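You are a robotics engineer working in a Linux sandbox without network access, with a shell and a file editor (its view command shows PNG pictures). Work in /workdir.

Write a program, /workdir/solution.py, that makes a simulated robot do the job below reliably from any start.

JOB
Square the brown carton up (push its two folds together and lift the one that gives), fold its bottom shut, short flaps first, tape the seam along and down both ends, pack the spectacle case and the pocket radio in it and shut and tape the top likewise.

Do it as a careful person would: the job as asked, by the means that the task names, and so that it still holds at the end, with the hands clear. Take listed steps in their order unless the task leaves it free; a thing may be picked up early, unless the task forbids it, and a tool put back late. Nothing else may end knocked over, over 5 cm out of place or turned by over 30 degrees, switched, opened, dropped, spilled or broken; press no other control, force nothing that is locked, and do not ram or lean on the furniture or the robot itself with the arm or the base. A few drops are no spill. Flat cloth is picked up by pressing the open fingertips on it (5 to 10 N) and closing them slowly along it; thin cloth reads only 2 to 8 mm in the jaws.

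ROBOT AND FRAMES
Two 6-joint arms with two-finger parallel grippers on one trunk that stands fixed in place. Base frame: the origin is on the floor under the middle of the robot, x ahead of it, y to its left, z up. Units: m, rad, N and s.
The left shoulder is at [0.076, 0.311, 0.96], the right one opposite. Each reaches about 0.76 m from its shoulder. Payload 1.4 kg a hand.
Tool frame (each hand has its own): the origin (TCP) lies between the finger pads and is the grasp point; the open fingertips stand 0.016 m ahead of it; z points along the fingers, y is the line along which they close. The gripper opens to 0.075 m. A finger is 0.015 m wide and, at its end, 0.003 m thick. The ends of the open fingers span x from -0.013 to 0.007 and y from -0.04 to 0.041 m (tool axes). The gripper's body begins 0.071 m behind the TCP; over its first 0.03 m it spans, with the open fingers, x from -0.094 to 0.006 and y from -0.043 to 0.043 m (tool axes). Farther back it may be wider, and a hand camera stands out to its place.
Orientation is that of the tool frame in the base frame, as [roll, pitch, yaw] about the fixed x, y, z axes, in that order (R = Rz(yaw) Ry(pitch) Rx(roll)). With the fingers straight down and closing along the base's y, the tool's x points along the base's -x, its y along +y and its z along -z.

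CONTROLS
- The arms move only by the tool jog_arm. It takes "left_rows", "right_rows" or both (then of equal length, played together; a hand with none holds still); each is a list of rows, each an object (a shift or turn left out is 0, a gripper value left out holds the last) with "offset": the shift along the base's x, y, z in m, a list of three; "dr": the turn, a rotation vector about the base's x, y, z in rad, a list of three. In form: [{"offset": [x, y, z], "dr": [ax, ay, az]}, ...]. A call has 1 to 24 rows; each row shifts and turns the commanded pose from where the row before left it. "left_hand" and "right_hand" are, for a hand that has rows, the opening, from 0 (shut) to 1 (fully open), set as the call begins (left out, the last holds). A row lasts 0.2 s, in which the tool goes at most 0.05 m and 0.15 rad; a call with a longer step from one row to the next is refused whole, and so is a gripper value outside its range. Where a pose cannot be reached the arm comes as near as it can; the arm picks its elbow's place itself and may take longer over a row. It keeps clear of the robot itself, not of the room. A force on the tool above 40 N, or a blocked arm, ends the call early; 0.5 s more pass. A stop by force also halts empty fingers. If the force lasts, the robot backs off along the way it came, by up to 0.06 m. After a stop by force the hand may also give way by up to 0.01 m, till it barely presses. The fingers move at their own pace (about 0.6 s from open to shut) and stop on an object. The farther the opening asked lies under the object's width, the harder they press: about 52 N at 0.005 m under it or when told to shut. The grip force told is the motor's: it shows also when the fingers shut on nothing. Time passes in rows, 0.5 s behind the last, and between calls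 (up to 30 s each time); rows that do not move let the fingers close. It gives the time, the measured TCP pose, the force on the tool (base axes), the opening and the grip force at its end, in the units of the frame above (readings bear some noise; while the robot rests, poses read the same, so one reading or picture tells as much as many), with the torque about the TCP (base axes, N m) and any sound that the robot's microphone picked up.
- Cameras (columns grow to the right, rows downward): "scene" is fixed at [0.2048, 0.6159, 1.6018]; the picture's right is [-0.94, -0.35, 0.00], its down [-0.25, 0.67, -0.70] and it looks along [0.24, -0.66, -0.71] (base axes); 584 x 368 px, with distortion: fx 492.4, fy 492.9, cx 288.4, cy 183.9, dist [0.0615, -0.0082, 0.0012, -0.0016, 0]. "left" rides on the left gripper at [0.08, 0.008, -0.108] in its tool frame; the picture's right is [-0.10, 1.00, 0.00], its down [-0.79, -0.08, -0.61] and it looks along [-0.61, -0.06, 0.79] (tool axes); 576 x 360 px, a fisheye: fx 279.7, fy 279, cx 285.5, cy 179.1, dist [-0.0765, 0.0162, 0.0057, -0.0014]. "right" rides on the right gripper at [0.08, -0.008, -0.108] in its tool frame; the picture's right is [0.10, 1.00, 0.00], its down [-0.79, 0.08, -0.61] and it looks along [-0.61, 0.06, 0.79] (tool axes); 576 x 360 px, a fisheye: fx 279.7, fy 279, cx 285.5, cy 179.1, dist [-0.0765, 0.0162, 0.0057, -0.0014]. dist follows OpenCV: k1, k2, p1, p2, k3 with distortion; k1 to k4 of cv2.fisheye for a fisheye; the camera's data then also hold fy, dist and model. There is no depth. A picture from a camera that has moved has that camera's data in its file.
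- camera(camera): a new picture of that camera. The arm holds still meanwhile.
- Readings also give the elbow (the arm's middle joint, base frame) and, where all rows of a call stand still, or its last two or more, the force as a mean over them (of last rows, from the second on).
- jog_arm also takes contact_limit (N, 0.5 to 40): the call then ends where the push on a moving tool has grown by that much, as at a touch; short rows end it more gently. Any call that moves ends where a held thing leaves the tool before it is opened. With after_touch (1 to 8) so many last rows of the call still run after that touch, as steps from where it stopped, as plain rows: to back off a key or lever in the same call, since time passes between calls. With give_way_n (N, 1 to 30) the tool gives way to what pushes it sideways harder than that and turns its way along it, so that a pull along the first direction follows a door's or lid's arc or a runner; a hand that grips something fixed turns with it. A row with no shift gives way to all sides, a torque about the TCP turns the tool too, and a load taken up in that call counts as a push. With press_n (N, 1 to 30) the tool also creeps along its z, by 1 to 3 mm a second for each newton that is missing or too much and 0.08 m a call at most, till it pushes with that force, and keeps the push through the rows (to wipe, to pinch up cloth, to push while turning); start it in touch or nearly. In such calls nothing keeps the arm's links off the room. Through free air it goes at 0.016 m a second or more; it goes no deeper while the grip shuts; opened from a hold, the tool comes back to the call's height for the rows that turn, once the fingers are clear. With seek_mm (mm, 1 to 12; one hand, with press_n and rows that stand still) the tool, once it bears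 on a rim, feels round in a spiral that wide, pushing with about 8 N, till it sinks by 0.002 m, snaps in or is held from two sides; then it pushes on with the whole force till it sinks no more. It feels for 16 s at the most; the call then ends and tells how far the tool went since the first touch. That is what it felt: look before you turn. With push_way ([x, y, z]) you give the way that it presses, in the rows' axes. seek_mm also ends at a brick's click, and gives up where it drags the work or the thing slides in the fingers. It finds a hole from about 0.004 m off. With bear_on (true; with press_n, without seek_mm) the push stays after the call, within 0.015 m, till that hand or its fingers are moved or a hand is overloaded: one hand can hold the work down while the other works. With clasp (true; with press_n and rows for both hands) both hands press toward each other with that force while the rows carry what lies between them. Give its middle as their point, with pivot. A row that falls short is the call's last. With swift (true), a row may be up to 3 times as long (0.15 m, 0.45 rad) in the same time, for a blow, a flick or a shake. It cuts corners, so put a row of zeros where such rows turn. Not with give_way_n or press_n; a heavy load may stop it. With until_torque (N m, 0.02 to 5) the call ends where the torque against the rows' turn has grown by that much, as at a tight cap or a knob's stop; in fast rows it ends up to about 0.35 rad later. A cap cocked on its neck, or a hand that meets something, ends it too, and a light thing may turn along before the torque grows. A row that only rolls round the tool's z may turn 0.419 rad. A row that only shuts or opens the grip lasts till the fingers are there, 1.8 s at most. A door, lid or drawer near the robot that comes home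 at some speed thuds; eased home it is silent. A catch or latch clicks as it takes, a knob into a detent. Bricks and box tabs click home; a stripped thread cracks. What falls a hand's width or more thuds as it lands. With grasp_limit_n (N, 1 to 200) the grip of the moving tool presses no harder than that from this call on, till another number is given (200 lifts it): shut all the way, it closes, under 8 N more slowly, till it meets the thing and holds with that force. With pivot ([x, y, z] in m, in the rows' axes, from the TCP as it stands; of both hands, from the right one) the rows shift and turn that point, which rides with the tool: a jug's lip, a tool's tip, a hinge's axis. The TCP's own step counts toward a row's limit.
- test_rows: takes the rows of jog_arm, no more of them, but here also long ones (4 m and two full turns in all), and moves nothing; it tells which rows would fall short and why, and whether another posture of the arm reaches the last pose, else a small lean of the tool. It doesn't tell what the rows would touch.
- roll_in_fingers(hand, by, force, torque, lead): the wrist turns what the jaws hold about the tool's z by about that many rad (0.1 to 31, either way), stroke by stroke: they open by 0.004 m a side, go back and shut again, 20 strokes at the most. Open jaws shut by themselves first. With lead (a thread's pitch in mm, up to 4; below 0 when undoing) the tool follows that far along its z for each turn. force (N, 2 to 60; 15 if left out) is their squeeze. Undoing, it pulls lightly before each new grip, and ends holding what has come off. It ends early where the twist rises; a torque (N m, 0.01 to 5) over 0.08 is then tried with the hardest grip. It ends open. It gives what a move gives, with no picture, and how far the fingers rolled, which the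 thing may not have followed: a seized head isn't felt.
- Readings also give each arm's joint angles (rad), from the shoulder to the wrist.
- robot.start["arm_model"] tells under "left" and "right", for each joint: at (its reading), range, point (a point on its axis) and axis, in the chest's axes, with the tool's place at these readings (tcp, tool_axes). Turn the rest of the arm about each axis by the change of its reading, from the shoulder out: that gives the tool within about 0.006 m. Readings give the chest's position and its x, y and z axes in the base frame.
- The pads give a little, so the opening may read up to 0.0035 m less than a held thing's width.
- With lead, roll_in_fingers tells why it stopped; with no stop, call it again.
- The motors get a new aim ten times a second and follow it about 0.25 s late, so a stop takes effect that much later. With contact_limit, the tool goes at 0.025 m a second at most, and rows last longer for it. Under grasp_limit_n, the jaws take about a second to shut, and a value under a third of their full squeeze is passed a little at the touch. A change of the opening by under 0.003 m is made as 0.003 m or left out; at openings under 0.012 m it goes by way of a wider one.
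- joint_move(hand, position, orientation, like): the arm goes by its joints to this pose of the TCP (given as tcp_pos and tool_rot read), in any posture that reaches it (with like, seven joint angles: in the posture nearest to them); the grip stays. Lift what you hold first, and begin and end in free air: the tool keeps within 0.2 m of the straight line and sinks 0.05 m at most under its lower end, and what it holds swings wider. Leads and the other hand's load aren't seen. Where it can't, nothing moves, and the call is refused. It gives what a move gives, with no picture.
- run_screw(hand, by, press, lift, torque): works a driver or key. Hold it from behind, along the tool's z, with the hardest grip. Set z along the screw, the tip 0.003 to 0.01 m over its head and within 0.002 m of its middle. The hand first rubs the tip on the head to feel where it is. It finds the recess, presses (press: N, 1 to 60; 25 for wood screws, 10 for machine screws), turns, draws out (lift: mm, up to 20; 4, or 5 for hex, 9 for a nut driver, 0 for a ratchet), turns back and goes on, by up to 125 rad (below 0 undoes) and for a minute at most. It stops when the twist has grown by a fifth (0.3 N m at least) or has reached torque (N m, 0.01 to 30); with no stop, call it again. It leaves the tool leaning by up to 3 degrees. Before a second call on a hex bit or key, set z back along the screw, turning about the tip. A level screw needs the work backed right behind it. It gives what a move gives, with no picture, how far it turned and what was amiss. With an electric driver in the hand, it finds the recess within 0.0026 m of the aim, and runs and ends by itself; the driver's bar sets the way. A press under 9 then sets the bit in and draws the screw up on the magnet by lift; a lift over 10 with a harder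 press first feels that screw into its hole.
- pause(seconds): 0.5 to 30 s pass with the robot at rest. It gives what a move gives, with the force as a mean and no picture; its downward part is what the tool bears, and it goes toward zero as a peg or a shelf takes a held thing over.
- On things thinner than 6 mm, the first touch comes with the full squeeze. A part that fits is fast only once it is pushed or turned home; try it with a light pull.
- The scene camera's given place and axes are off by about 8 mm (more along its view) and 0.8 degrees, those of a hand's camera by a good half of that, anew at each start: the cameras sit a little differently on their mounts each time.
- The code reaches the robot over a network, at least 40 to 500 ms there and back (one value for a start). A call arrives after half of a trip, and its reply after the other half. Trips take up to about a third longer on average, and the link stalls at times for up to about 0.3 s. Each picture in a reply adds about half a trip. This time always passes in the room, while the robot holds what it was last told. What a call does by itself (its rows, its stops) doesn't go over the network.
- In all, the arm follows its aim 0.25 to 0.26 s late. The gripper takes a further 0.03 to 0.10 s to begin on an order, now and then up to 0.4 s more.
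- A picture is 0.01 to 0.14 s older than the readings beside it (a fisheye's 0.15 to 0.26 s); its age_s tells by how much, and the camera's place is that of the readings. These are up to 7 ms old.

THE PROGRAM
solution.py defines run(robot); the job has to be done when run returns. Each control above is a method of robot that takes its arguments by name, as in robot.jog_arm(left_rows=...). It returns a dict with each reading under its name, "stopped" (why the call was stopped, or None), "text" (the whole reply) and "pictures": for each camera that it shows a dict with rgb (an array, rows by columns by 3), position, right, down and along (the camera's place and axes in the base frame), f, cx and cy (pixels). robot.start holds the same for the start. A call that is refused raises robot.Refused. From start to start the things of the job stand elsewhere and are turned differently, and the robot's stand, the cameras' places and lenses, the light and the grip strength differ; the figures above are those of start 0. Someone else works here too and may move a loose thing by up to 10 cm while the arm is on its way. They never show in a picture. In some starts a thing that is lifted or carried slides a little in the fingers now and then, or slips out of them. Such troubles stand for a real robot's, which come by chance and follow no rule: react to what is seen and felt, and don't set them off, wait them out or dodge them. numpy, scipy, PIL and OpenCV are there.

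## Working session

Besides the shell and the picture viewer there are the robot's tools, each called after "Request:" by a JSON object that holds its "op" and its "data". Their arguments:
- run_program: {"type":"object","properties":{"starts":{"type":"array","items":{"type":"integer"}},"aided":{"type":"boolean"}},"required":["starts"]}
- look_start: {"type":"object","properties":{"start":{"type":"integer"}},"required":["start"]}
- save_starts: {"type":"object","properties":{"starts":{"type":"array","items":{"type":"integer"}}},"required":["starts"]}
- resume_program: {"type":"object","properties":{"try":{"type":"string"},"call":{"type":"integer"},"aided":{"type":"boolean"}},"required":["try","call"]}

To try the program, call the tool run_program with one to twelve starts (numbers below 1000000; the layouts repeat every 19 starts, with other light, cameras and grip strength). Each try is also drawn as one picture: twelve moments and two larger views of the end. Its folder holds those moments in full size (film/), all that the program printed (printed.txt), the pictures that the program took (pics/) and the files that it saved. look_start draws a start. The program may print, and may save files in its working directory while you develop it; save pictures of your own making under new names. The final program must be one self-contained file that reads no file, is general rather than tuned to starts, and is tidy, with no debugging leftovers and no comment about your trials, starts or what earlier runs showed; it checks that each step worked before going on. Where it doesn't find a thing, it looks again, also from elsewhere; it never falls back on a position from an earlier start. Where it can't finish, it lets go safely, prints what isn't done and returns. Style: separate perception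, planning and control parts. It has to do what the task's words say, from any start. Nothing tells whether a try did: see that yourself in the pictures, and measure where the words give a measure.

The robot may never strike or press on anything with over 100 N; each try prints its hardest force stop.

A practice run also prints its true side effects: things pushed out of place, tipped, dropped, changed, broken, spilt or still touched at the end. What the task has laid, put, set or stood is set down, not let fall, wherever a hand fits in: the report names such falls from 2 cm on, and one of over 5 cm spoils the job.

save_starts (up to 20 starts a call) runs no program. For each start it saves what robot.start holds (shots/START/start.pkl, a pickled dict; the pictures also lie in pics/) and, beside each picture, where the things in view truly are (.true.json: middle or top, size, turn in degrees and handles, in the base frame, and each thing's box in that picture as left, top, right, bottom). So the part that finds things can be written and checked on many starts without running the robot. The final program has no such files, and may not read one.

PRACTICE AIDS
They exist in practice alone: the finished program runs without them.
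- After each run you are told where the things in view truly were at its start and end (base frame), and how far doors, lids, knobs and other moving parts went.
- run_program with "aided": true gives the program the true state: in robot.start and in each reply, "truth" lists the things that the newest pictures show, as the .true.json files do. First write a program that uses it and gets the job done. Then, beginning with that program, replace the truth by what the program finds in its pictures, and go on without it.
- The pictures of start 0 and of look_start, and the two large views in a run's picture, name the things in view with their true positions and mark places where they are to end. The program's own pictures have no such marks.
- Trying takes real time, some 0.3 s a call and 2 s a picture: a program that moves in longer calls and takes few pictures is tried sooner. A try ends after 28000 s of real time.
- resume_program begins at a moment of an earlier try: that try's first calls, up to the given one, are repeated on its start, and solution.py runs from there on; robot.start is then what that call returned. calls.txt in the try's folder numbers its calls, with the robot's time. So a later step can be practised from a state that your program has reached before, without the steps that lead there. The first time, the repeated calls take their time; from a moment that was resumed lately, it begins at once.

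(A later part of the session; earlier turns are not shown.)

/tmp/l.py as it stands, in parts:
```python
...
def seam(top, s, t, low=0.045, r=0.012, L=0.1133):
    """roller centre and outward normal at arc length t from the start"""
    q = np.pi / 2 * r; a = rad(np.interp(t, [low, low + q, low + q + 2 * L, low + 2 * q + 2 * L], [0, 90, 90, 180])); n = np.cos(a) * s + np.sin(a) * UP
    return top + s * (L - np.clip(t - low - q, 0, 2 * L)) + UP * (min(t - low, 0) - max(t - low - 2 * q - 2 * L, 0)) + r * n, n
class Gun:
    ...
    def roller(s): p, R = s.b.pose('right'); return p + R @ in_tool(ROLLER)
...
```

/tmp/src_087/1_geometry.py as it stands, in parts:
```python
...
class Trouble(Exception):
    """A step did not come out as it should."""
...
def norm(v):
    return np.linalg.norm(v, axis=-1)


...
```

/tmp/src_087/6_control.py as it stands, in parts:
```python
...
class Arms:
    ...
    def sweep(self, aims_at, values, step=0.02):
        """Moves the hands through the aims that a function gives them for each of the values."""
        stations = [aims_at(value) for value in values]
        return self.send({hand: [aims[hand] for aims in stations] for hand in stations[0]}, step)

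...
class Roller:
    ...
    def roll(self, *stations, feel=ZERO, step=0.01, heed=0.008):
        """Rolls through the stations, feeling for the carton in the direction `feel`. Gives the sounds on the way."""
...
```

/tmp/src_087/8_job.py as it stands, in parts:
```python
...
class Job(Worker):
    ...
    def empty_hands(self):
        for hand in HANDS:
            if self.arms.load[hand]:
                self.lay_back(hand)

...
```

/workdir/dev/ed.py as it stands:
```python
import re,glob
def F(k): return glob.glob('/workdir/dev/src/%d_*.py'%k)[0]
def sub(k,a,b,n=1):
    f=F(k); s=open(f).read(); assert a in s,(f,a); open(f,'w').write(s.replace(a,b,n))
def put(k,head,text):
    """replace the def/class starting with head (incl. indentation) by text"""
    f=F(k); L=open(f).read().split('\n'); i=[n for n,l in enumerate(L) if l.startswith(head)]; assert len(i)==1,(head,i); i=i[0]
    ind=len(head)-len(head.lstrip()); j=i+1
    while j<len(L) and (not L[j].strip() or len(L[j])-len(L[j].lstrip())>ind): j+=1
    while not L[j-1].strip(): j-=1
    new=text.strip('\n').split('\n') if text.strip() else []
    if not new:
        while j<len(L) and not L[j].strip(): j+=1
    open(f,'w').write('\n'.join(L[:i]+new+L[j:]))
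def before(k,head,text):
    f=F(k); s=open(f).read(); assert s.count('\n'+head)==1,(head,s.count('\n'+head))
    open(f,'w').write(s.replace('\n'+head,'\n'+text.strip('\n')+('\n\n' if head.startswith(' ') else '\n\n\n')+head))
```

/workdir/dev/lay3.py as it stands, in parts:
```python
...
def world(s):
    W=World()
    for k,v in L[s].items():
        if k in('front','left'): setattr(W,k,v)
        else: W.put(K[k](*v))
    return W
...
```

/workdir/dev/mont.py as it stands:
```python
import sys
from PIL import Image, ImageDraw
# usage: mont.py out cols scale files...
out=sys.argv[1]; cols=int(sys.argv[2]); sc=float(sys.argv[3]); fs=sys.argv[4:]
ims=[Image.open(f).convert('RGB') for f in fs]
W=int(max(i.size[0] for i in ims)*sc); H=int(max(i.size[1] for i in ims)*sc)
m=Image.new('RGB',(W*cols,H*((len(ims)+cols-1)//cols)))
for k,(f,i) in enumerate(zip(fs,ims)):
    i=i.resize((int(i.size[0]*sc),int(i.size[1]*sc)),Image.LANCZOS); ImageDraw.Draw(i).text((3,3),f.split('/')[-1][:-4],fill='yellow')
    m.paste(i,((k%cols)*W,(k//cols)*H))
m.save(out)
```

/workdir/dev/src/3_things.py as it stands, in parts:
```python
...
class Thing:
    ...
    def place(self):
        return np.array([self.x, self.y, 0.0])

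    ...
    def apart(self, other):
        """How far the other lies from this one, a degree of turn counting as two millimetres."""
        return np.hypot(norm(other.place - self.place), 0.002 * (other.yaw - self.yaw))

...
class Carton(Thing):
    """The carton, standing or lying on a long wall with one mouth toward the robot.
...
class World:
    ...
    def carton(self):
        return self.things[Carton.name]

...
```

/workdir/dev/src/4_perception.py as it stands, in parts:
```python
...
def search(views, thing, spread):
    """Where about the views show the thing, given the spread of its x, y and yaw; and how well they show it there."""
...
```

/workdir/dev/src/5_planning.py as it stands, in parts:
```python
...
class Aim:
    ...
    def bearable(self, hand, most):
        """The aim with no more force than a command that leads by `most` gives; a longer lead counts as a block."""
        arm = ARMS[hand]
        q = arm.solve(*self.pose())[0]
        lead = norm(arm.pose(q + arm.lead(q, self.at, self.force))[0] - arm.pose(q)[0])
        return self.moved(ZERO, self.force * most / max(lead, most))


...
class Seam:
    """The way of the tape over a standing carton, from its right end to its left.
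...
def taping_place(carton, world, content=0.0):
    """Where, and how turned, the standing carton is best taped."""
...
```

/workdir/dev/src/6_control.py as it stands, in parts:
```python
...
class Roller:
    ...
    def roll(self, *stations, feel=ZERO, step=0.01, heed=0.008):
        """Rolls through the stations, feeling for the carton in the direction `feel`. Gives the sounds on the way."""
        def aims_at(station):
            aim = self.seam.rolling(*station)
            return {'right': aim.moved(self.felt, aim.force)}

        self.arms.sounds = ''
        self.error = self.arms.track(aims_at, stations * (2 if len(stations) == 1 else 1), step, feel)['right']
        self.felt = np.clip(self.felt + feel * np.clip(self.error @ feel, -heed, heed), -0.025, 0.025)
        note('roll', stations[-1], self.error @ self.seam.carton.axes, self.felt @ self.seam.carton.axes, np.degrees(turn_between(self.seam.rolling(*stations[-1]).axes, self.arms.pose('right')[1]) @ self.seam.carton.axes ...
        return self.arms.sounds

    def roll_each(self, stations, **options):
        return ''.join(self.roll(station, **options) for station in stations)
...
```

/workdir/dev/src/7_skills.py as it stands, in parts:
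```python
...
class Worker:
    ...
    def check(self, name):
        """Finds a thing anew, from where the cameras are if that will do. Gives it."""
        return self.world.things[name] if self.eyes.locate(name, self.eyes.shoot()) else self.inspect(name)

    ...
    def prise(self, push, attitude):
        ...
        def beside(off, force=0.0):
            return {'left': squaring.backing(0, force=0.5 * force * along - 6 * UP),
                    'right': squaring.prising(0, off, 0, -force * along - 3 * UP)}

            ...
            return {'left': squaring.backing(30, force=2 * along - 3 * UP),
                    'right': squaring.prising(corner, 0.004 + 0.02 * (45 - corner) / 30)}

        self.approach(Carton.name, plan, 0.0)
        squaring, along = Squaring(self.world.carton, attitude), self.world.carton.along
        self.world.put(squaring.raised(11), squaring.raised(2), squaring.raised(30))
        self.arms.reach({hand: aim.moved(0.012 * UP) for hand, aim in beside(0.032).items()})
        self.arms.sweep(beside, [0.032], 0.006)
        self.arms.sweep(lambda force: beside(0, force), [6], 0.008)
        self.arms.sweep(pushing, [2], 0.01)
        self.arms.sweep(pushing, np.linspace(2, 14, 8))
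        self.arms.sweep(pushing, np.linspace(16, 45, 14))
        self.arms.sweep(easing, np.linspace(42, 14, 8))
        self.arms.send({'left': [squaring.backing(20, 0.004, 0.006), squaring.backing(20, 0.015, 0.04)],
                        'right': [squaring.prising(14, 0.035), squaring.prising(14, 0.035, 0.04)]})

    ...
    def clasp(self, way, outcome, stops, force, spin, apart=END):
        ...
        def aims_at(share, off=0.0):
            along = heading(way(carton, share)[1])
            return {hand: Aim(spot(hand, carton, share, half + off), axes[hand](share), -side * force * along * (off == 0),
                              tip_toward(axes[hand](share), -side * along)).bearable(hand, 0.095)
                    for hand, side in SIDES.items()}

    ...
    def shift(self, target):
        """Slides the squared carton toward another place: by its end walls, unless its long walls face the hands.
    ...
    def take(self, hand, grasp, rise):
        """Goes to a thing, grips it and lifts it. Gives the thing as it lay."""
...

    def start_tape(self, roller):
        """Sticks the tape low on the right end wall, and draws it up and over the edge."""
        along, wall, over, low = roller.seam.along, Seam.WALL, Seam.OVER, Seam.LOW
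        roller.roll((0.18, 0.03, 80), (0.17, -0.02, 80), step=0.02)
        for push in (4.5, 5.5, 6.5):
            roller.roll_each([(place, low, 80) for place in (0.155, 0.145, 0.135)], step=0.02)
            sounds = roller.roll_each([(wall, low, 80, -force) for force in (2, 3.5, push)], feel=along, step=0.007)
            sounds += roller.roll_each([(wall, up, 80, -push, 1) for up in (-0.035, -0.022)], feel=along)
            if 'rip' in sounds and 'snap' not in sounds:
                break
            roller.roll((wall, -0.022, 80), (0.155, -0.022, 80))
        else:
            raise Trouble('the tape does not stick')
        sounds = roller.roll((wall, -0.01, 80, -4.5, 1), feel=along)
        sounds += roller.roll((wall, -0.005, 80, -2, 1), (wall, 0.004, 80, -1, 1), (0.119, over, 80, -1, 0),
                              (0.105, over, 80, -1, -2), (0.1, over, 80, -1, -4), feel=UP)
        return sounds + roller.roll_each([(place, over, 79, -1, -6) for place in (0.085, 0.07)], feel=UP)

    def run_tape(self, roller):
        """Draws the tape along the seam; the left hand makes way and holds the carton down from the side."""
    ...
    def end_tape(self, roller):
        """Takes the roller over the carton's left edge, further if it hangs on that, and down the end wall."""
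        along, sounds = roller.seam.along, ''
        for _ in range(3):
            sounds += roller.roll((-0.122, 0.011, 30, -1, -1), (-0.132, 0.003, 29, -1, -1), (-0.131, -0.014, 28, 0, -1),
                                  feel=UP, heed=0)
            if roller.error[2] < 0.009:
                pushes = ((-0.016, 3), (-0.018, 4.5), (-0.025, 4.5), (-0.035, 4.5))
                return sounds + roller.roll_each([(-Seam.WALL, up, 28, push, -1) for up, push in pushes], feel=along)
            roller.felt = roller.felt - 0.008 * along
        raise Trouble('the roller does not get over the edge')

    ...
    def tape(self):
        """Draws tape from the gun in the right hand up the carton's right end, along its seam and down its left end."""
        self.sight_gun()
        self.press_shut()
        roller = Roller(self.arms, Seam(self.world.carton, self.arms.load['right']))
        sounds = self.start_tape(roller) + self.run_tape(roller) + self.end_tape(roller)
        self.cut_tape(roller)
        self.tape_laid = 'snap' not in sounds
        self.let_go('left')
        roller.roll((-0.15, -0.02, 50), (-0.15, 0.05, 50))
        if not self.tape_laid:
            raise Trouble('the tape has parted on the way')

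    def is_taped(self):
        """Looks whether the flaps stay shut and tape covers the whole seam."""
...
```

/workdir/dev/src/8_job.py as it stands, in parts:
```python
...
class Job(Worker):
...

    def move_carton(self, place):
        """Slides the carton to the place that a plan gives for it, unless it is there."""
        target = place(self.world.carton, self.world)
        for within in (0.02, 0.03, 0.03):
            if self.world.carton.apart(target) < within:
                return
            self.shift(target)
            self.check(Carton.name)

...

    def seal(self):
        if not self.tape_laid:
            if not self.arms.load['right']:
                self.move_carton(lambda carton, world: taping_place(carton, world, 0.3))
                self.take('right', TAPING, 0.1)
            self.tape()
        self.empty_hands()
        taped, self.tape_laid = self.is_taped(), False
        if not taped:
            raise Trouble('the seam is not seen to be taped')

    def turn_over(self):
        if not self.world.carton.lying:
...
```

View /tmp/v.png

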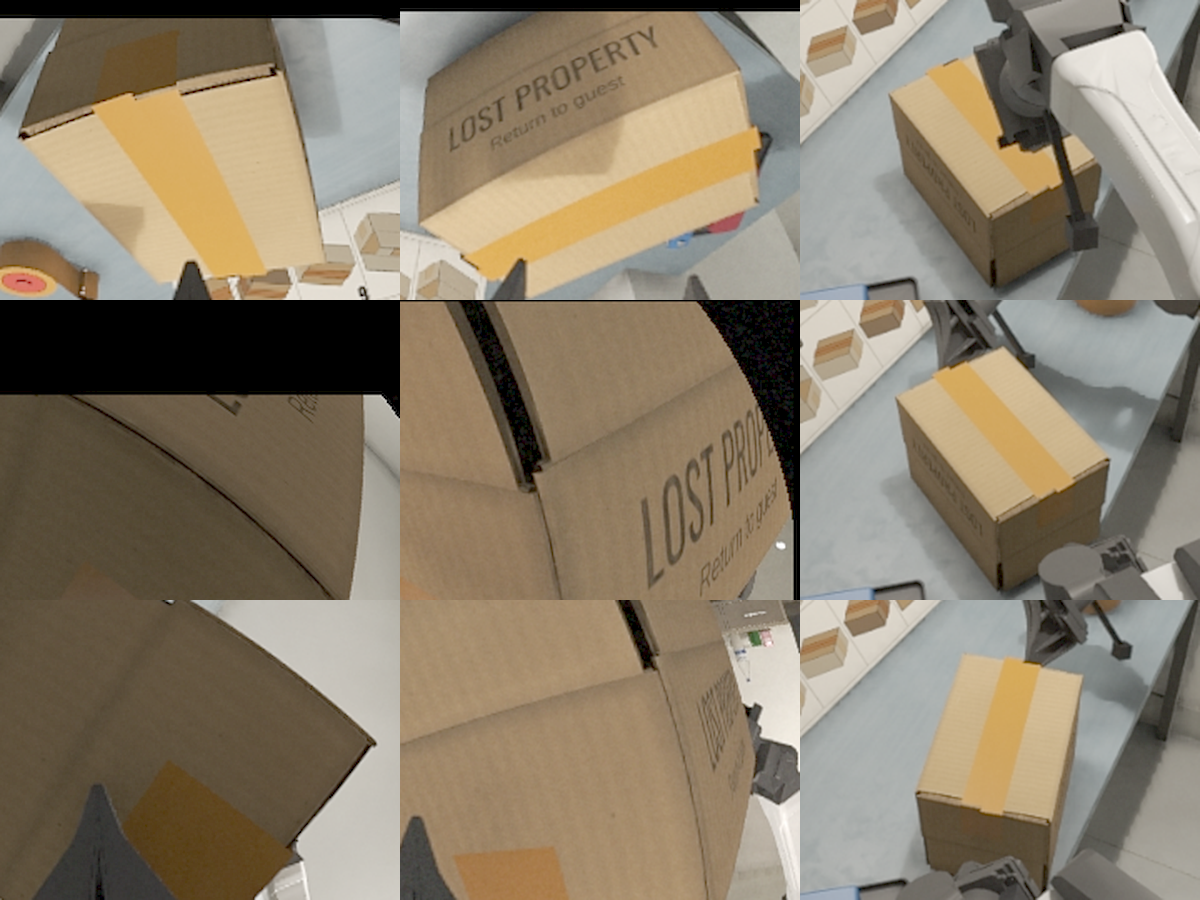

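```bash
cd /workdir/dev; cat > /tmp/e.py <<'E'
from ed import *
put(7,'    def start_tape','''
    def stick_tape(self, roller):
        """Sticks the tape low on the right end wall and draws it up to the edge; it is heard to come off the roll."""
        along, wall, low = roller.seam.along, Seam.WALL, Seam.LOW
        roller.roll((0.18, 0.03, 80), (0.17, -0.02, 80), step=0.02)
        for push in (4.5, 5.5, 6.5):
            roller.roll_each([(place, low, 80) for place in (0.155, 0.145, 0.135)], step=0.02)
            sounds = roller.roll_each([(wall, low, 80, -force) for force in (2, 3.5, push)], feel=along, step=0.007)
            sounds += roller.roll_each([(wall, up, 80, -push, 1) for up in (-0.035, -0.022)], feel=along)
            if 'rip' in sounds.rpartition('snap')[2]:
                return roller.roll((wall, -0.01, 80, -4.5, 1), feel=along)
            roller.roll((wall, -0.022, 80), (0.155, -0.022, 80))
        raise Trouble('the tape does not stick')

    def start_tape(self, roller):
        """Takes the roller over the carton's right edge, higher if it hangs on that."""
        wall, over, felt, bias, sounds = Seam.WALL, Seam.OVER, roller.felt, self.arms.bias['right'], ''
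        for higher in (0, 0.008, 0.016):
            roller.felt, self.arms.bias['right'] = felt + higher * UP, bias
            sounds += roller.roll((wall, -0.005, 80, -2, 1), (wall, 0.005, 80, -1, 1), (0.119, over + 0.001, 80, -1, 1),
                                  (0.11, over, 80, -1, 0), (0.104, over, 80, -1, -2), (0.1, over, 80, -1, -4), feel=UP)
            if roller.error @ roller.seam.along < 0.008:
                return sounds + roller.roll_each([(place, over, 79, -1, -6) for place in (0.085, 0.07)], feel=UP)
        raise Trouble('the roller does not get over the first edge')
''')
sub(7,"raise Trouble('the roller does not get over the edge')","raise Trouble('the roller does not get over the second edge')")
sub(7,"sounds = self.start_tape(roller) + self.run_tape(roller) + self.end_tape(roller)","sounds = self.stick_tape(roller) + self.start_tape(roller) + self.run_tape(roller) + self.end_tape(roller)")
sub(6,"""        return self.arms.sounds

    def roll_each""","""        if norm(self.error) > 0.045:
            raise Trouble('the roller has left its way')
        return self.arms.sounds

    def roll_each""")
put(8,'    def seal','''
    def seal(self):
        if not self.tape_laid:
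            self.move_carton(lambda carton, world: taping_place(carton, world, 0.3), 0.01)
            if not self.arms.load['right']:
                self.take('right', TAPING, 0.1)
            self.tape()
        self.empty_hands()
        taped, self.tape_laid = self.is_taped(), False
        if not taped:
            raise Trouble('the seam is not seen to be taped')
''')
put(8,'    def move_carton','''
    def move_carton(self, place, tolerance=0.02):
        """Slides the carton to the place that a plan gives for it, unless it is there."""
        target = place(self.world.carton, self.world)
        for within in (tolerance, 0.03, 0.03):
            if self.world.carton.apart(target) < within:
                return
            self.empty_hands()
            self.shift(target)
            self.check(Carton.name)
''')
E
PYTHONPATH=. python /tmp/e.py; cd ..; awk '/^roll/{gsub(/[\[\]]/,"");}1' /dev/null; python - <<'E'
import glob,re,numpy as np
m=[]
for f in glob.glob('/workdir/runs/08[257]_start*/detail.txt'):
    if '087_start45' in f: continue
    for l in open(f):
        if l.startswith('roll'):
            e=re.search(r'\) \[(-?\d+) (-?\d+) (-?\d+)\]',l)
            if e: m.append((np.linalg.norm([int(x) for x in e.groups()]),l[:60]))
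m.sort(reverse=True); print(*m[:6],sep='\n')
E
cat runs/087_start48/printed.txt | cut -c1-260 | head -20; grep -v "^attitude" runs/087_start48/detail.txt | sed -n '1,/standing it bottom/p' | cut -c1-190
```

```text
(np.float64(24.677925358506133), 'roll (0.1 0.012 80 -1 -4) [-22 -5 -10] [13 0 -8] (-1 4 1) (3')
(np.float64(21.400934559032695), 'roll (0.1 0.012 80 -1 -4) [-19 -4 -9] [8 0 -8] (-2 3 1) (3 1')
(np.float64(18.384776310850235), 'roll (0.1 0.012 80 -1 -4) [-15 -7 -8] [1 0 -8] (-1 2 1) (2 2')
(np.float64(18.0), 'roll (0.1 0.012 80 -1 -4) [-14 -8 -8] [4 0 -8] (-1 3 -0) (1 ')
(np.float64(16.76305461424021), 'roll (0.125 -0.045 80 -2) [16 0 5] [8 0 0] (1 -2 -1) (4 0 -4')
(np.float64(16.0312195418814), 'roll (0.1 0.012 80 -1 -4) [-14 -6 -5] [1 0 -5] (-1 2 1) (2 1')
#0 finding the    #6 survey True cart ERR 4 -2 z0.741 y-0.4 c=2 tape ERR 5 -3 z0.764 y0.4 t0  pock ERR 7 3 z0.770 y-0.6 t0  spec ERR 7 1 z0.757 y-0.0 t0  tray ERR 10 -1 z0.742 y0.0 t0 
#6 making room #6 squaring the   #50 STOP stopped in row 5 (right hand): the force on the tool passed its limit at 40 N (the readings are from after the stop); the commanded pose is now the me []
#50 TROUBLE ['square_up', 'open_up', 'prise']
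Trouble: stopped in row 5 (right hand): the force on the tool passed its limit at 40 N (the readings are from after the stop); the commanded pose is now the measured one.
#130 standing it  #174 folding the  #291 laying the t #316 taping the b   #322 look NO 0.44/5.2 0.44/5.2 tape(0.412 -0.541 40.6) ERR 4 -0 z0.764 y0.6 t0 
  #335 look NO 0.42/4.9 0.42/4.9 tape(0.416 -0.541 40.3) ERR 8 0 z0.764 y0.3 t0 
load 0.732 [-2 0 5] (-0.334 -0.427 -0.534)
taped TTTTTTTTTTT
#415 turning the  #462 standing it  #487 packing the  #518 packing the  #548 folding the  #677 taping the t   #682 look NO 0.41/4.4 0.41/4.4 tape(0.416 -0.541 40.3) ERR 9 -1 z0.764 y0.3 t0 
  #688 look NO 0.53/4.1 0.53/4.1 tape(0.416 -0.541 40.3) ERR 9 -1 z0.764 y0.3 t0 
  #693 look NO 0.46/5.1 0.46/5.1 tape(0.416 -0.541 40.3) ERR 9 -1 z0.764 y0.3 t0 
  #698 look NO 0.49/4.5 0.49/4.5 tape(0.416 -0.541 40.3) ERR 9 -1 z0.764 y0.3 t0 
#698 TROUBLE ['seal', 'take', 'approach', 'inspect']
Trouble: the tape gun is not to be seen as it should be.
#727 TROUBLE ['seal', 'take', 'approach', 'inspect']
end #727 t=1192 cpu=108
STEP finding the things
#0 t=0 finding the things
survey (0.985 0.69 0.947 0.914) C(0.394 -0.201 -108.1 ly c2.2 [0, 0, 0, 0]) tape(0.412 -0.544 22.4) pock(0.427 0.199 23.4) spec(0.464 0.123 28.0) tray(0.449 0.157 26.0) leaf(0.719 -0.138 -97
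STEP making room
#6 t=5 making room
place folding_place 0.998 (0.42 -0.13 -80.1) -21.5
place squaring_place 0.585 (0.468 -0.197 -103) 0.287
place tray_place 0.968 (0.441 0.175 22.4) 0.641
STEP squaring the carton up
#6 t=5 squaring the carton up
place folding_place 0.998 (0.42 -0.13 -80.1) -21.5
place squaring_place 0.561 (0.432 -0.203 -109) 0.287
  #12 look ok 0.95/5.1 C(0.396 -0.201 -107.6 ly c2.2 [0, 0, 0, 0]) ERR 6 -2 z0.741 y0.1 t0 c=2 b:0/-0/0/0 t:0/-0/0/0
drag 0 [-7 7 0] [-2 -1 0]
drag 0.5 [-17 3 0] [-17 1 4]
drag 1 [-4 -4 1] [-29 1 4]
drag 1 [4 -5 2] [-20 1 4]
  #22 look ok 0.95/5.1 C(0.448 -0.204 -107.2 ly c2.1 [0, 0, -1, 0]) ERR 7 -2 z0.741 y0.1 t0 c=2 b:0/-0/0/0 t:0/-0/0/0
place folding_place 0.998 (0.42 -0.13 -80.1) -21.5
place squaring_place 0.591 (0.438 -0.203 -108) 0.33
  #29 look ok 0.93/5.1 C(0.447 -0.205 -107.3 ly c1.6 [0, 0, 0, 0]) ERR 6 -2 z0.741 y0.1 t0 c=2 b:0/-0/0/0 t:0/-0/0/0
drag 0 [-7 6 0] [-6 0 0]
drag 1 [8 -2 -1] [11 -3 4]
drag 1 [7 -2 -1] [11 -2 5]
  #39 look ok 0.94/5.1 C(0.444 -0.205 -108.0 ly c1.6 [-1, 0, 0, 1]) ERR 6 -2 z0.741 y0.3 t0 c=2 b:0/-0/0/0 t:0/-0/0/0
place folding_place 0.998 (0.42 -0.13 -80.1) -21.5
place squaring_place 0.594 (0.438 -0.203 -108) 0.37
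  #46 look ok 0.95/4.9 C(0.444 -0.201 -108.3 ly c2.2 [0, 1, 0, 1]) ERR 6 2 z0.741 y0.0 t0 c=2 b:0/-0/0/0 t:0/-0/0/0
  #50 STOP stopped in row 5 (right hand): the force on the tool passed its limit at 40 N (the readings are from after the stop); the commanded pose is now the me []
#50 TROUBLE ['square_up', 'open_up', 'prise']
  #58 look ok 0.96/4.9,0.96/4.9,0.96/4.9 C(0.446 -0.188 -110.3 ly c2.1 [-1, 1, 0, 0]) ERR 6 2 z0.741 y-0.1 t0 c=2 b:0/-0/0/0 t:0/-0/0/-
place folding_place 0.998 (0.42 -0.13 -80.1) -21.5
place squaring_place 0.591 (0.441 -0.201 -108) -0.149
  #65 look ok 0.94/4.8 C(0.444 -0.191 -109.9 ly c1.6 [-1, 1, 0, 0]) ERR 4 -1 z0.741 y0.3 t0 c=2 b:0/-0/0/0 t:0/-0/0/0
drag 0 [-8 6 0] [-2 -3 0]
drag 1 [7 7 -2] [-1 10 5]
drag 1 [7 6 -2] [-1 9 5]
  #74 look ok 0.93/4.7 C(0.443 -0.199 -108.6 ly c1.8 [-1, 1, 0, 0]) ERR 4 -2 z0.741 y0.2 t0 c=2 b:0/-0/0/0 t:0/-0/0/0
place folding_place 0.998 (0.42 -0.13 -80.1) -21.5
place squaring_place 0.583 (0.433 -0.203 -109) 0.351
  #80 look ok 0.91/4.7 C(0.443 -0.198 -108.7 ly c1.7 [-1, 1, 0, 0]) ERR 4 -1 z0.741 y0.2 t0 c=2 b:0/-0/0/0 t:0/-0/0/0
drag 0 [-8 6 0] [-2 -4 0]
drag 1 [8 2 -2] [10 2 3]
drag 1 [8 2 -2] [9 2 3]
  #89 look ok 0.88/4.7 C(0.437 -0.200 -110.2 ly c1.8 [-1, 1, 0, 1]) ERR 3 -1 z0.741 y0.0 t0 c=2 b:0/-0/0/0 t:0/-0/0/0
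place folding_place 0.998 (0.42 -0.13 -80.1) -21.5
place squaring_place 0.595 (0.438 -0.203 -108) 0.144
  #96 look ok 0.94/4.6 C(0.438 -0.197 -110.2 ly c2.1 [-1, 1, 0, 0]) ERR 4 2 z0.741 y0.0 t0 c=2 b:0/-0/0/0 t:0/-0/0/0
  #109 look ok 0.91/4.6,0.91/4.6,0.80/4.7 C(0.445 -0.181 -110.7 ly c9.6 [-1, 1, 0, 0]) ERR 3 3 z0.752 y0.2 t0 c=10 b:-0/-0/0/0 t:-0/-0/-0/-
  #115 look ok 0.90/4.7 C(0.444 -0.180 -110.7 ly c9.9 [-1, 1, 0, 0]) ERR 3 3 z0.752 y0.2 t0 c=10 b:-0/-0/0/- t:-0/-0/-0/0
  #130 look ok 0.92/4.5,0.92/4.5,0.35/5.0,0.10/6.4 C(0.486 -0.096 -112.5 ly c89.2 [-1, 1, 0, 0]) ERR 5 2 z0.814 y-0.2 t0 c=89 b:1/-0/0/-0 t:-0/-0/0/0
STEP standing it bottom up
```

```bash
cd /workdir; sed -n '44,53p' runs/087_start48/calls.txt; sed -n '/^class Squaring/,/^def pinching/p' dev/src/5_planning.py; cat dev/h_at.py dev/h_trace.py; grep -l STOP runs/0[6-9]*/printed.txt | while read f; do echo $f; grep -o "#[0-9]* STOP.\{70\}" $f; grep -o "TROUBLE.*" $f; done
```

```text
44 77.8 s camera
45 78.1 s camera
46 78.4 s camera
47 80.2 s jog_arm
48 81.3 s jog_arm
49 83.6 s jog_arm
50 85.3 s jog_arm
51 87.0 s pause
52 87.8 s jog_arm
53 89.6 s jog_arm
class Squaring:
    """The aims that raise the walls of a lying carton. The left fingertips stand on the table, a little way off its left
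    fold; the right ones push it up to them and drive its other fold.
    """
    TIP_CORNERS = lattice((-0.013, 0.007), (-0.003, 0.003), 0.016)
    PRISING_ATTITUDES = ((30, 28, 15), (50, 25, 10), (65, 22, 0))

    def __init__(self, carton, prising_attitude=PRISING_ATTITUDES[0]):
        self.carton, self.along, self.prising_attitude = carton, carton.along, np.array(prising_attitude)
        self.left_fold = carton.place + TABLE * UP - (HALF_LENGTH + HALF_WIDTH * cos(carton.corner) + 0.013) * self.along
        for self.left_swing in (10, -8, -18):
            if ARMS['left'].solve(*self.backing(0).pose())[1] > 0.4:
                break
        for self.right_swing in (0, 10, 20, 30):
            if ARMS['right'].solve(*self.ramping(12, 0.042).pose())[1] > 0.25:
                break

    def right_fold(self, corner):
        return self.left_fold + 2 * (HALF_LENGTH + HALF_WIDTH * cos(corner)) * self.along + 2 * HALF_WIDTH * sin(corner) * UP

    def raised(self, corner):
        """The carton with its left fold where it is and its walls at another angle."""
        place = self.left_fold + (HALF_LENGTH + HALF_WIDTH * cos(corner)) * self.along
        return replace(self.carton.at(place, self.carton.yaw), corner=corner)

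    def nudge(self, point, side, swing, tilt, lean, force):
        """The tips' lowest corner is at the point's height and their leading corner over it."""
        axes = tool(self.carton.yaw + 90 - side * swing, tilt) @ about(0, np.radians(side * lean))
        corners = self.TIP_CORNERS @ axes.T
        leading = corners[np.argmax(corners @ (side * self.along + 0.3 * UP))]
        return Aim(point - [leading[0], leading[1], corners[:, 2].min()] + axes @ TIP, axes, force)

    def backing(self, corner, off=0.0, up=0.0, force=ZERO):
        point = self.left_fold - off * self.along + up * UP
        return self.nudge(point, 1, self.left_swing, 5, np.interp(corner, [20, 90], [33, 42]), force)

    def prising(self, corner, off=0.0, up=0.002, force=ZERO):
        """The tips' corner on the right fold, low enough for a push toward the left fold to lift it."""
        share = np.clip((corner - 15) / 30, 0, 1)
        point = self.right_fold(corner) + off * self.along + (up - 0.005 * min(1, corner / 10)) * UP
        return self.nudge(point, -1, *((1 - share) * self.prising_attitude + share * np.array([0, 32, 42])), force)

    def ramping(self, corner, off=0.0, up=0.0, force=ZERO):
        """The sloping back of the shut fingers under the raised right fold."""
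        lean, back = np.interp(corner, [12, 95, 125], [28, 0, -5]), heading(self.carton.yaw - self.right_swing)
        axes = frame(-UP * cos(lean) - back * sin(lean) + (0.3 + self.right_swing / 150) * self.carton.across, back)
        point = self.right_fold(corner) + (off + 0.002) * self.along + (2 * CARD + up) * UP
        return Aim(point, axes, force, np.array([-0.031, 0, -0.001]))

    def postures(self, hand):
        """A hand's joint angles at some stations of the work, and how far they are from its limits."""
        if hand == 'left':
            return ARMS[hand].solve(*poses_of([self.backing(0, 0.008), self.backing(90)]))
        aims = [self.prising(0, 0.034), self.prising(14, 0.035), self.ramping(12, 0.04), *map(self.ramping, (50, 90, 135))]
        return ARMS[hand].solve(*poses_of(aims))

    def ease(self, boxes):
        worst = np.inf
        for hand in HANDS:
            q, margin = self.postures(hand)
            spheres = ARMS[hand].spheres(q, hand_spheres(0))
            free = box_distance(spheres[..., :3], boxes + [TRUNK]) - spheres[..., 3]
            worst = min(worst, margin.min() / 0.25, free.min() / 0.015)
        return min(worst, 1) + (self.left_swing - self.right_swing) / 300


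def squaring_place(world):
    """The nearest place at which the flat carton can be squared and stood up with ease, even if it lies a little off."""
    carton, boxes = world.carton, world.surroundings()
    standing = folding_place(Carton(0, 0, 0, lying=False), world)

    def rate(there):
        squarings = [Squaring(there.at(there.place + [0.006 * way, 0, 0], there.yaw - 2.5 * way)) for way in (-1, 1)]
        upending = Upending(Squaring(there).raised(90), standing).ease(np.array([Upending.PINCH]), boxes, 3)[0]
        eases = [squaring.ease(boxes) for squaring in squarings]
        return min(*eases, footing(there, world) + 0.3, upending + 0.1, 0.9) - 0.8 * there.apart(carton)

    return best_place(carton, rate, [0.47, np.clip(carton.y, -0.2, -0.12), -97], [0.03, 0.03, 8], 0.2)


def pinching(centre, axes, wall, angle, slant, side, reach):
_init_at = Job.__init__
def init_at(self, robot):
    _init_at(self, robot)
    for hand in HANDS:
        self.arms.relax(hand); self.arms.bias[hand] = np.zeros(6); self.arms.aim[hand] = Aim(*self.arms.pose(hand), at=ZERO)
Job.__init__ = init_at
TRACE = {'peek'}
_note2 = note
def peek(tag=''):
    j = JOB[0]; TRUTH.clear()
    for c in ('scene', 'left', 'right'): j.arms.call('camera', camera=c)
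    o = true_carton(TRUTH); W = {n.split()[2]: np.array(t['centre']) for n, t in TRUTH.items() if n.endswith('wall')}
    tips = []
    if 'left' in W and 'right' in W:
        u = unit(W['right'] - W['left']); f = np.cross(UP, u); tips = [(j.arms.point(h) - W[h]) @ np.stack([u, f, UP], 1) for h in HANDS]
    print('  #%d' % CALL[0], tag, _fmt(o.get('c', ZERO)), 'yaw %.0f roll %.0f tilt %s corner %s' % (o.get('yaw', 0), o.get('roll', 0), o.get('tilt'), o.get('corner')), o['flaps'], *map(_fmt, tips),
          *[np.round(j.arms.reading[h + '_force'], 0).astype(int).tolist() for h in HANDS])
def note(tag, *a):
    _note2(tag, *a)
    if tag in TRACE: peek(_fmt(a[0]))
runs/067_start0/printed.txt
runs/068_start0/printed.txt
runs/070_start15/printed.txt
#16 STOP stopped in row 3 (left hand): the arm was blocked (hand on something 
#34 STOP stopped in row 3 (left hand): the arm was blocked (hand on something 
#52 STOP stopped in row 3 (left hand): the arm was blocked (hand on something 
TROUBLE ['square_up', 'open_up', 'drag']
TROUBLE ['square_up', 'open_up', 'drag']
TROUBLE ['square_up', 'open_up', 'drag']
runs/071_start15/printed.txt
#11 STOP stopped in row 1 (left hand): the force on the tool passed its limit 
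#15 STOP stopped in row 1 (left hand): the force on the tool passed its limit 
#31 STOP stopped in row 2 (left hand): the arm was blocked (hand on something 
runs/073_start10/printed.txt
#16 STOP stopped in row 7 (left hand): the force on the tool passed its limit 
TROUBLE ['square_up', 'open_up', 'prise']
TROUBLE ['fold_bottom', 'fold_long_flaps', 'fold']
runs/073_start14/printed.txt
#67 STOP stopped in row 5 (left hand): the force on the tool passed its limit 
TROUBLE ['square_up', 'erect']
runs/075_start10/printed.txt
TROUBLE ['seal', 'tape', 'cut_tape', 'roll']
TROUBLE ['seal', 'tape', 'cut_tape']
TROUBLE ['seal', 'tape', 'cut_tape']
runs/075_start15/printed.txt
#344 STOP stopped in row 3 (left hand): the arm was blocked; the commanded pose
TROUBLE ['turn_over', 'tip_over', 'clasp']
TROUBLE ['pack', 'reach']
TROUBLE ['pack', 'take', 'approach', 'inspect']
runs/075_start17/printed.txt
TROUBLE ['pack', 'approach', 'go', 'travel']
TROUBLE ['pack', 'take', 'reach']
TROUBLE ['pack', 'take', 'reach']
runs/077_start3/printed.txt
#449 STOP stopped in row 4 (left hand): the held thing left the tool; the comma
TROUBLE ['pack', 'stand_in_carton', 'approach', 'go', 'travel']
runs/078_start16/printed.txt
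#667 STOP stopped in row 4 (right hand): the arm was blocked; the commanded pos
#725 STOP stopped in row 4 (right hand): the arm was blocked; the commanded pos
#784 STOP stopped in row 5 (right hand): the arm was blocked; the commanded pos
TROUBLE ['seal', 'tape', 'cut_tape', 'roll']
TROUBLE ['seal', 'tape', 'cut_tape', 'roll']
TROUBLE ['seal', 'tape', 'cut_tape', 'roll']
runs/079_start16/printed.txt
#701 STOP stopped in row 4 (right hand): the arm was blocked; the commanded pos
TROUBLE ['seal', 'tape', 'cut_tape', 'roll']
runs/082_start24/printed.txt
#458 STOP stopped in row 3 (left hand): the held thing left the tool; the comma
TROUBLE ['pack', 'take']
TROUBLE ['fold_top', 'fold_long_flaps', 'move_carton', 'shift', 'clasp']
runs/087_start45/printed.txt
#382 STOP stopped in row 3 (left hand): the arm was blocked; the commanded pose
TROUBLE ['turn_over', 'tip_over', 'clasp']
TROUBLE ['seal', 'tape', 'end_tape']
TROUBLE ['seal', 'tape', 'start_tape']
runs/087_start48/printed.txt
#50 STOP stopped in row 5 (right hand): the force on the tool passed its limit
TROUBLE ['square_up', 'open_up', 'prise']
TROUBLE ['seal', 'take', 'approach', 'inspect']
TROUBLE ['seal', 'take', 'approach', 'inspect']
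```

```bash
cd /workdir; sed -n '/STEP turning/,/STEP standing it on/p' runs/087_start45/detail.txt | cut -c1-150; for f in runs/087_start3[367] runs/085_start3[012]; do echo $f; sed -n '/STEP turning/,/STEP standing it on/p' $f/detail.txt | grep clasp | tail -12 | awk '{printf "%s %s %s %s|", $3,$4,$5,$6}'; echo; done; grep -n "survey" runs/087_start34/printed.txt runs/087_start34/detail.txt | cut -c1-250
```

```text
STEP turning the carton over
#348 t=574 turning the carton over
place tipping_place 0.998 (0.429 -0.12 -78) 0.178
attitude left 1.31 (-6.91 1.59 -7.53)
attitude right 0.445 (-11.1 4.48 -17.1)
  #354 look ok 0.88/4.0 C(0.447 -0.083 -27.8 up c88.0 [90, 90, 85, 87]) ERR -5 1 z0.856 y0.2 t90 c=87 b:97/96/90/90 t:-0/-0/0/0
clasp 0 0.113 [1 0 0] [1 0 0]
clasp 0 0.113 [1 0 0] [1 0 0]
clasp 0.2 0.114 [-3 -3 1] [1 1 -1]
clasp 0.4 0.114 [-1 1 0] [0 1 -1]
clasp 0.6 0.114 [-2 -1 0] [1 1 0]
clasp 0.8 0.114 [2 3 -1] [-2 1 1]
clasp 1 0.114 [0 0 -1] [1 1 3]
clasp 1 0.114 [0 1 0] [1 1 2]
  #369 look ok 0.91/3.8,0.21/4.4 C(0.420 -0.123 -75.2 up c87.3 [90, 90, 90, 88]) ERR -4 0 z0.856 y-0.2 t90 c=87 b:97/96/90/90 t:-0/-0/0/0
attitude left 1.29 (-23.1 85.8 2.62)
attitude right 0.936 (-8.05 58.3 -9.6)
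  #377 look ok 0.90/3.9 C(0.420 -0.123 -74.7 up c88.0 [90, 90, 92, 88]) ERR -4 -0 z0.856 y0.2 t90 c=87 b:97/96/90/90 t:-0/-0/0/-
clasp 0 0.113 [0 -2 6] [1 -2 2]
clasp 0 0.113 [3 -2 5] [2 -2 -2]
  #382 STOP stopped in row 3 (left hand): the arm was blocked; the commanded pose is now the measured one []
#382 TROUBLE ['turn_over', 'tip_over', 'clasp']
  #390 look ok 0.82/4.1,0.87/4.0 C(0.419 -0.112 -74.6 up c87.7 [90, 90, 89, 88]) ERR -3 -0 z0.856 y-0.2 t90 c=87 b:96/96/90/90 t:-0/-0/-0/-
place tipping_place 0.998 (0.429 -0.12 -78) 0.922
attitude left 1.25 (-23.6 80.6 -0.153)
attitude right 0.945 (-5.54 60.5 -12.5)
  #396 look ok 0.85/4.0 C(0.418 -0.112 -75.1 up c87.1 [90, 90, 89, 89]) ERR -4 -0 z0.856 y-0.6 t90 c=87 b:96/96/90/90 t:-0/-0/-0/1
clasp 0 0.113 [4 -2 5] [1 -2 2]
clasp 0 0.113 [5 -2 5] [2 -2 1]
clasp 0.06 0.113 [-11 5 -20] [-7 6 -10]
clasp 0.125 0.113 [-1 2 -4] [-1 2 -3]
clasp 0.25 0.113 [6 -1 15] [2 -2 -4]
clasp 0.375 0.113 [-7 -1 1] [4 1 2]
clasp 0.5 0.113 [5 1 6] [1 0 -2]
clasp 0.625 0.113 [-2 0 4] [2 1 0]
clasp 0.75 0.113 [-2 0 4] [2 0 -1]
clasp 0.875 0.113 [0 0 7] [1 0 -1]
clasp 1 0.113 [0 1 6] [2 2 6]
clasp 1 0.114 [0 1 6] [2 1 6]
  #417 look ok 0.83/3.9,0.70/3.9 C(0.461 -0.105 -74.1 ly c90.0 [0, 0, 0, 0]) ERR -4 -1 z0.813 y-0.2 t180 c=87 b:95/95/90/90 t:-0/-0/-1/1
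STEP standing it on its bottom
runs/087_start33
0.113 [1 -3 8]|0.113 [3 -2 8]|0.113 [-8 6 -20]|0.113 [-5 4 -11]|0.113 [8 -1 12]|0.113 [-5 -1 -3]|0.113 [6 1 2]|0.114 [-2 0 2]|0.114 [2 0 -2]|0.114 [-2 -2 0]|0.114 [0 2 0]|0.114 [0 1 0]|
runs/087_start36
0.113 [3 -1 5]|0.113 [3 -1 5]|0.113 [-6 4 -14]|0.114 [-1 1 -2]|0.114 [1 -2 7]|0.114 [1 2 0]|0.114 [1 1 1]|0.114 [-1 0 3]|0.114 [0 1 -2]|0.114 [0 -2 0]|0.114 [-1 -1 0]|0.114 [0 -1 0]|
runs/087_start37
0.112 [1 -3 6]|0.112 [2 -2 6]|0.112 [-5 6 -19]|0.112 [-5 1 -9]|0.113 [1 -1 6]|0.113 [-2 -1 2]|0.113 [2 1 2]|0.113 [2 -1 1]|0.113 [2 0 1]|0.113 [0 0 1]|0.113 [1 1 -1]|0.113 [1 1 -1]|
runs/085_start30
0.112 [-1 -2 6]|0.112 [2 -3 5]|0.112 [0 0 -6]|0.111 [-11 2 -17]|0.112 [3 3 -3]|0.112 [5 -1 13]|0.112 [-7 -1 -4]|0.112 [5 1 6]|0.112 [-2 0 -4]|0.112 [3 0 4]|0.112 [-2 -1 4]|0.112 [-2 -1 4]|
runs/085_start31
0.112 [1 -3 9]|0.112 [6 -2 9]|0.112 [4 -1 -1]|0.112 [-4 6 -12]|0.112 [-18 1 -12]|0.112 [10 2 6]|0.112 [-4 1 -3]|0.113 [1 0 3]|0.112 [2 0 -3]|0.113 [0 0 3]|0.113 [-2 0 1]|0.113 [0 0 2]|
runs/085_start32
0.112 [-1 -2 5]|0.112 [1 -4 5]|0.112 [-2 -2 -6]|0.112 [-9 5 -15]|0.112 [0 3 -3]|0.112 [4 -2 12]|0.112 [-5 0 -2]|0.112 [3 1 4]|0.112 [-2 -1 -2]|0.112 [2 0 2]|0.112 [0 1 5]|0.112 [0 1 5]|
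runs/087_start34/printed.txt:1:#0 finding the    #6 survey False cart ERR 5 -7 z0.742 y-0.7 t0 c=2 tape ERR 3 -9 z0.764 y-0.4 t0  pock ERR -4 15 z0.770 y-1.3 t0  spec ERR 9 -4 z0.757 y-0.3 t0  tray ERR 8 1 z0.742 y0.8 t0 
runs/087_start34/printed.txt:2:  #12 survey False cart ERR 5 -7 z0.742 y-0.8 t0 c=2 tape ERR 3 -9 z0.764 y-0.2 t0  pock ERR -8 13 z0.770 y-0.2 t0  spec ERR 10 -3 z0.757 y-0.3 t0  tray ERR 7 1 z0.742 y1.2 t0 
runs/087_start34/printed.txt:3:  #18 survey True cart ERR 4 -7 z0.742 y-0.8 t0 c=2 tape  pock ERR 11 -6 z0.770 y-1.3 t0  spec ERR 9 -3 z0.757 y-0.3 t0  tray ERR 10 -5 z0.742 y1.7 t0 
runs/087_start34/detail.txt:3:survey (0.977 0.84 0.288 0.874) C(0.538 -0.335 -84.7 ly c1.7 [0, 0, 2, 1]) tape(0.470 -0.700 8.6) pock(0.580 0.036 39.7) spec(0.537 0.076 44.7) tray(0.564 0.052 43.8) leaf(0.767 -0.255 -98.9) 0.35 0.332
runs/087_start34/detail.txt:4:survey (0.978 0.859 0.217 0.848) C(0.538 -0.335 -84.8 ly c1.8 [1, 0, 2, 1]) tape(0.470 -0.700 8.8) pock(0.576 0.034 40.8) spec(0.538 0.077 44.7) tray(0.563 0.052 44.2) leaf(0.767 -0.255 -98.9) 0.354 0.336
runs/087_start34/detail.txt:5:survey (0.986 0.875 0.823 0.868) C(0.538 -0.335 -84.8 ly c1.7 [1, 0, 2, 1]) tape(0.469 -0.700 8.9) pock(0.595 0.015 39.7) spec(0.537 0.077 44.7) tray(0.566 0.046 44.7) leaf(0.766 -0.259 -98.3) 0.35 0.338
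```

```bash
cd /workdir/dev; cat > /tmp/e.py <<'E'
from ed import *
sub(7,"self.arms.sweep(lambda force: beside(0, force), [6], 0.008)","self.arms.sweep(lambda force: beside(0, force), [6], 0.0045)")
sub(7,"-side * along)).bearable(hand, 0.095)","-side * along)).bearable(hand, 0.088)")
E
PYTHONPATH=. python /tmp/e.py; cd ..; sed -n '/^def search/,/^def [a-z_]*(/p' dev/src/4_perception.py | head -60; sed -n '/^class Radio/,/^class /p;/^class Case/,/^class /p' dev/src/3_things.py; ls runs/087_start34/pics | head -14 | tr '\n' ' '; python dev/mont.py /tmp/v.png 3 0.8 $(ls runs/087_start34/pics/*.png | sort -t/ -k4 -n | head -12 | tail -9)
```

```text
def search(views, thing, spread):
    """Where about the views show the thing, given the spread of its x, y and yaw; and how well they show it there."""
    probes, start = thing.probes(), np.array([thing.x, thing.y, thing.yaw])
    poses = start + np.array(spread) * np.random.default_rng(0).uniform(-1, 1, (int(300 + 2e4 * spread[0]), 3))
    poses[0] = start
    scores = likeness(views, probes, poses)
    tops = [maximise(lambda p: likeness(views, probes, p), poses[k], [0.02, 0.02, 12], 48, 6)
            for k in np.argsort(-scores)[:3]]
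    score, pose = max(tops, key=lambda top: top[0])
    yaws = pose[2] + spread[2] * np.linspace(-1, 1, 61)
    spun = np.column_stack([(pose + yawed(pose[2]) @ thing.HUB - yawed(yaws) @ thing.HUB)[:, :2], yaws])
    score, pose = maximise(lambda p: likeness(views, probes, p), spun[np.argmax(likeness(views, probes, spun))],
                           [0.008, 0.008, 4], 48, 4)
    return (thing.at(pose, pose[2]), score) if score > 1.04 * scores[0] + 0.02 else (thing, scores[0])


def align(view, things):
class Case(Item):
    name, colour, half, rounding, width = 'spectacle case', 'red', (0.075, 0.026, 0.018), 0.0115, 0.052


class Radio(Item):
class Radio(Item):
    name, colour, half, rounding, width = 'pocket radio', 'blue', (0.05, 0.015, 0.0285), 0.004, 0.03


class FlatRadio(Item):
000_left.json 000_left.png 000_right.json 000_right.png 000_scene.json 000_scene.png 005_left.json 005_left.png 006_right.json 006_right.png 007_scene.json 007_scene.png 012_left.json 012_left.png 
```

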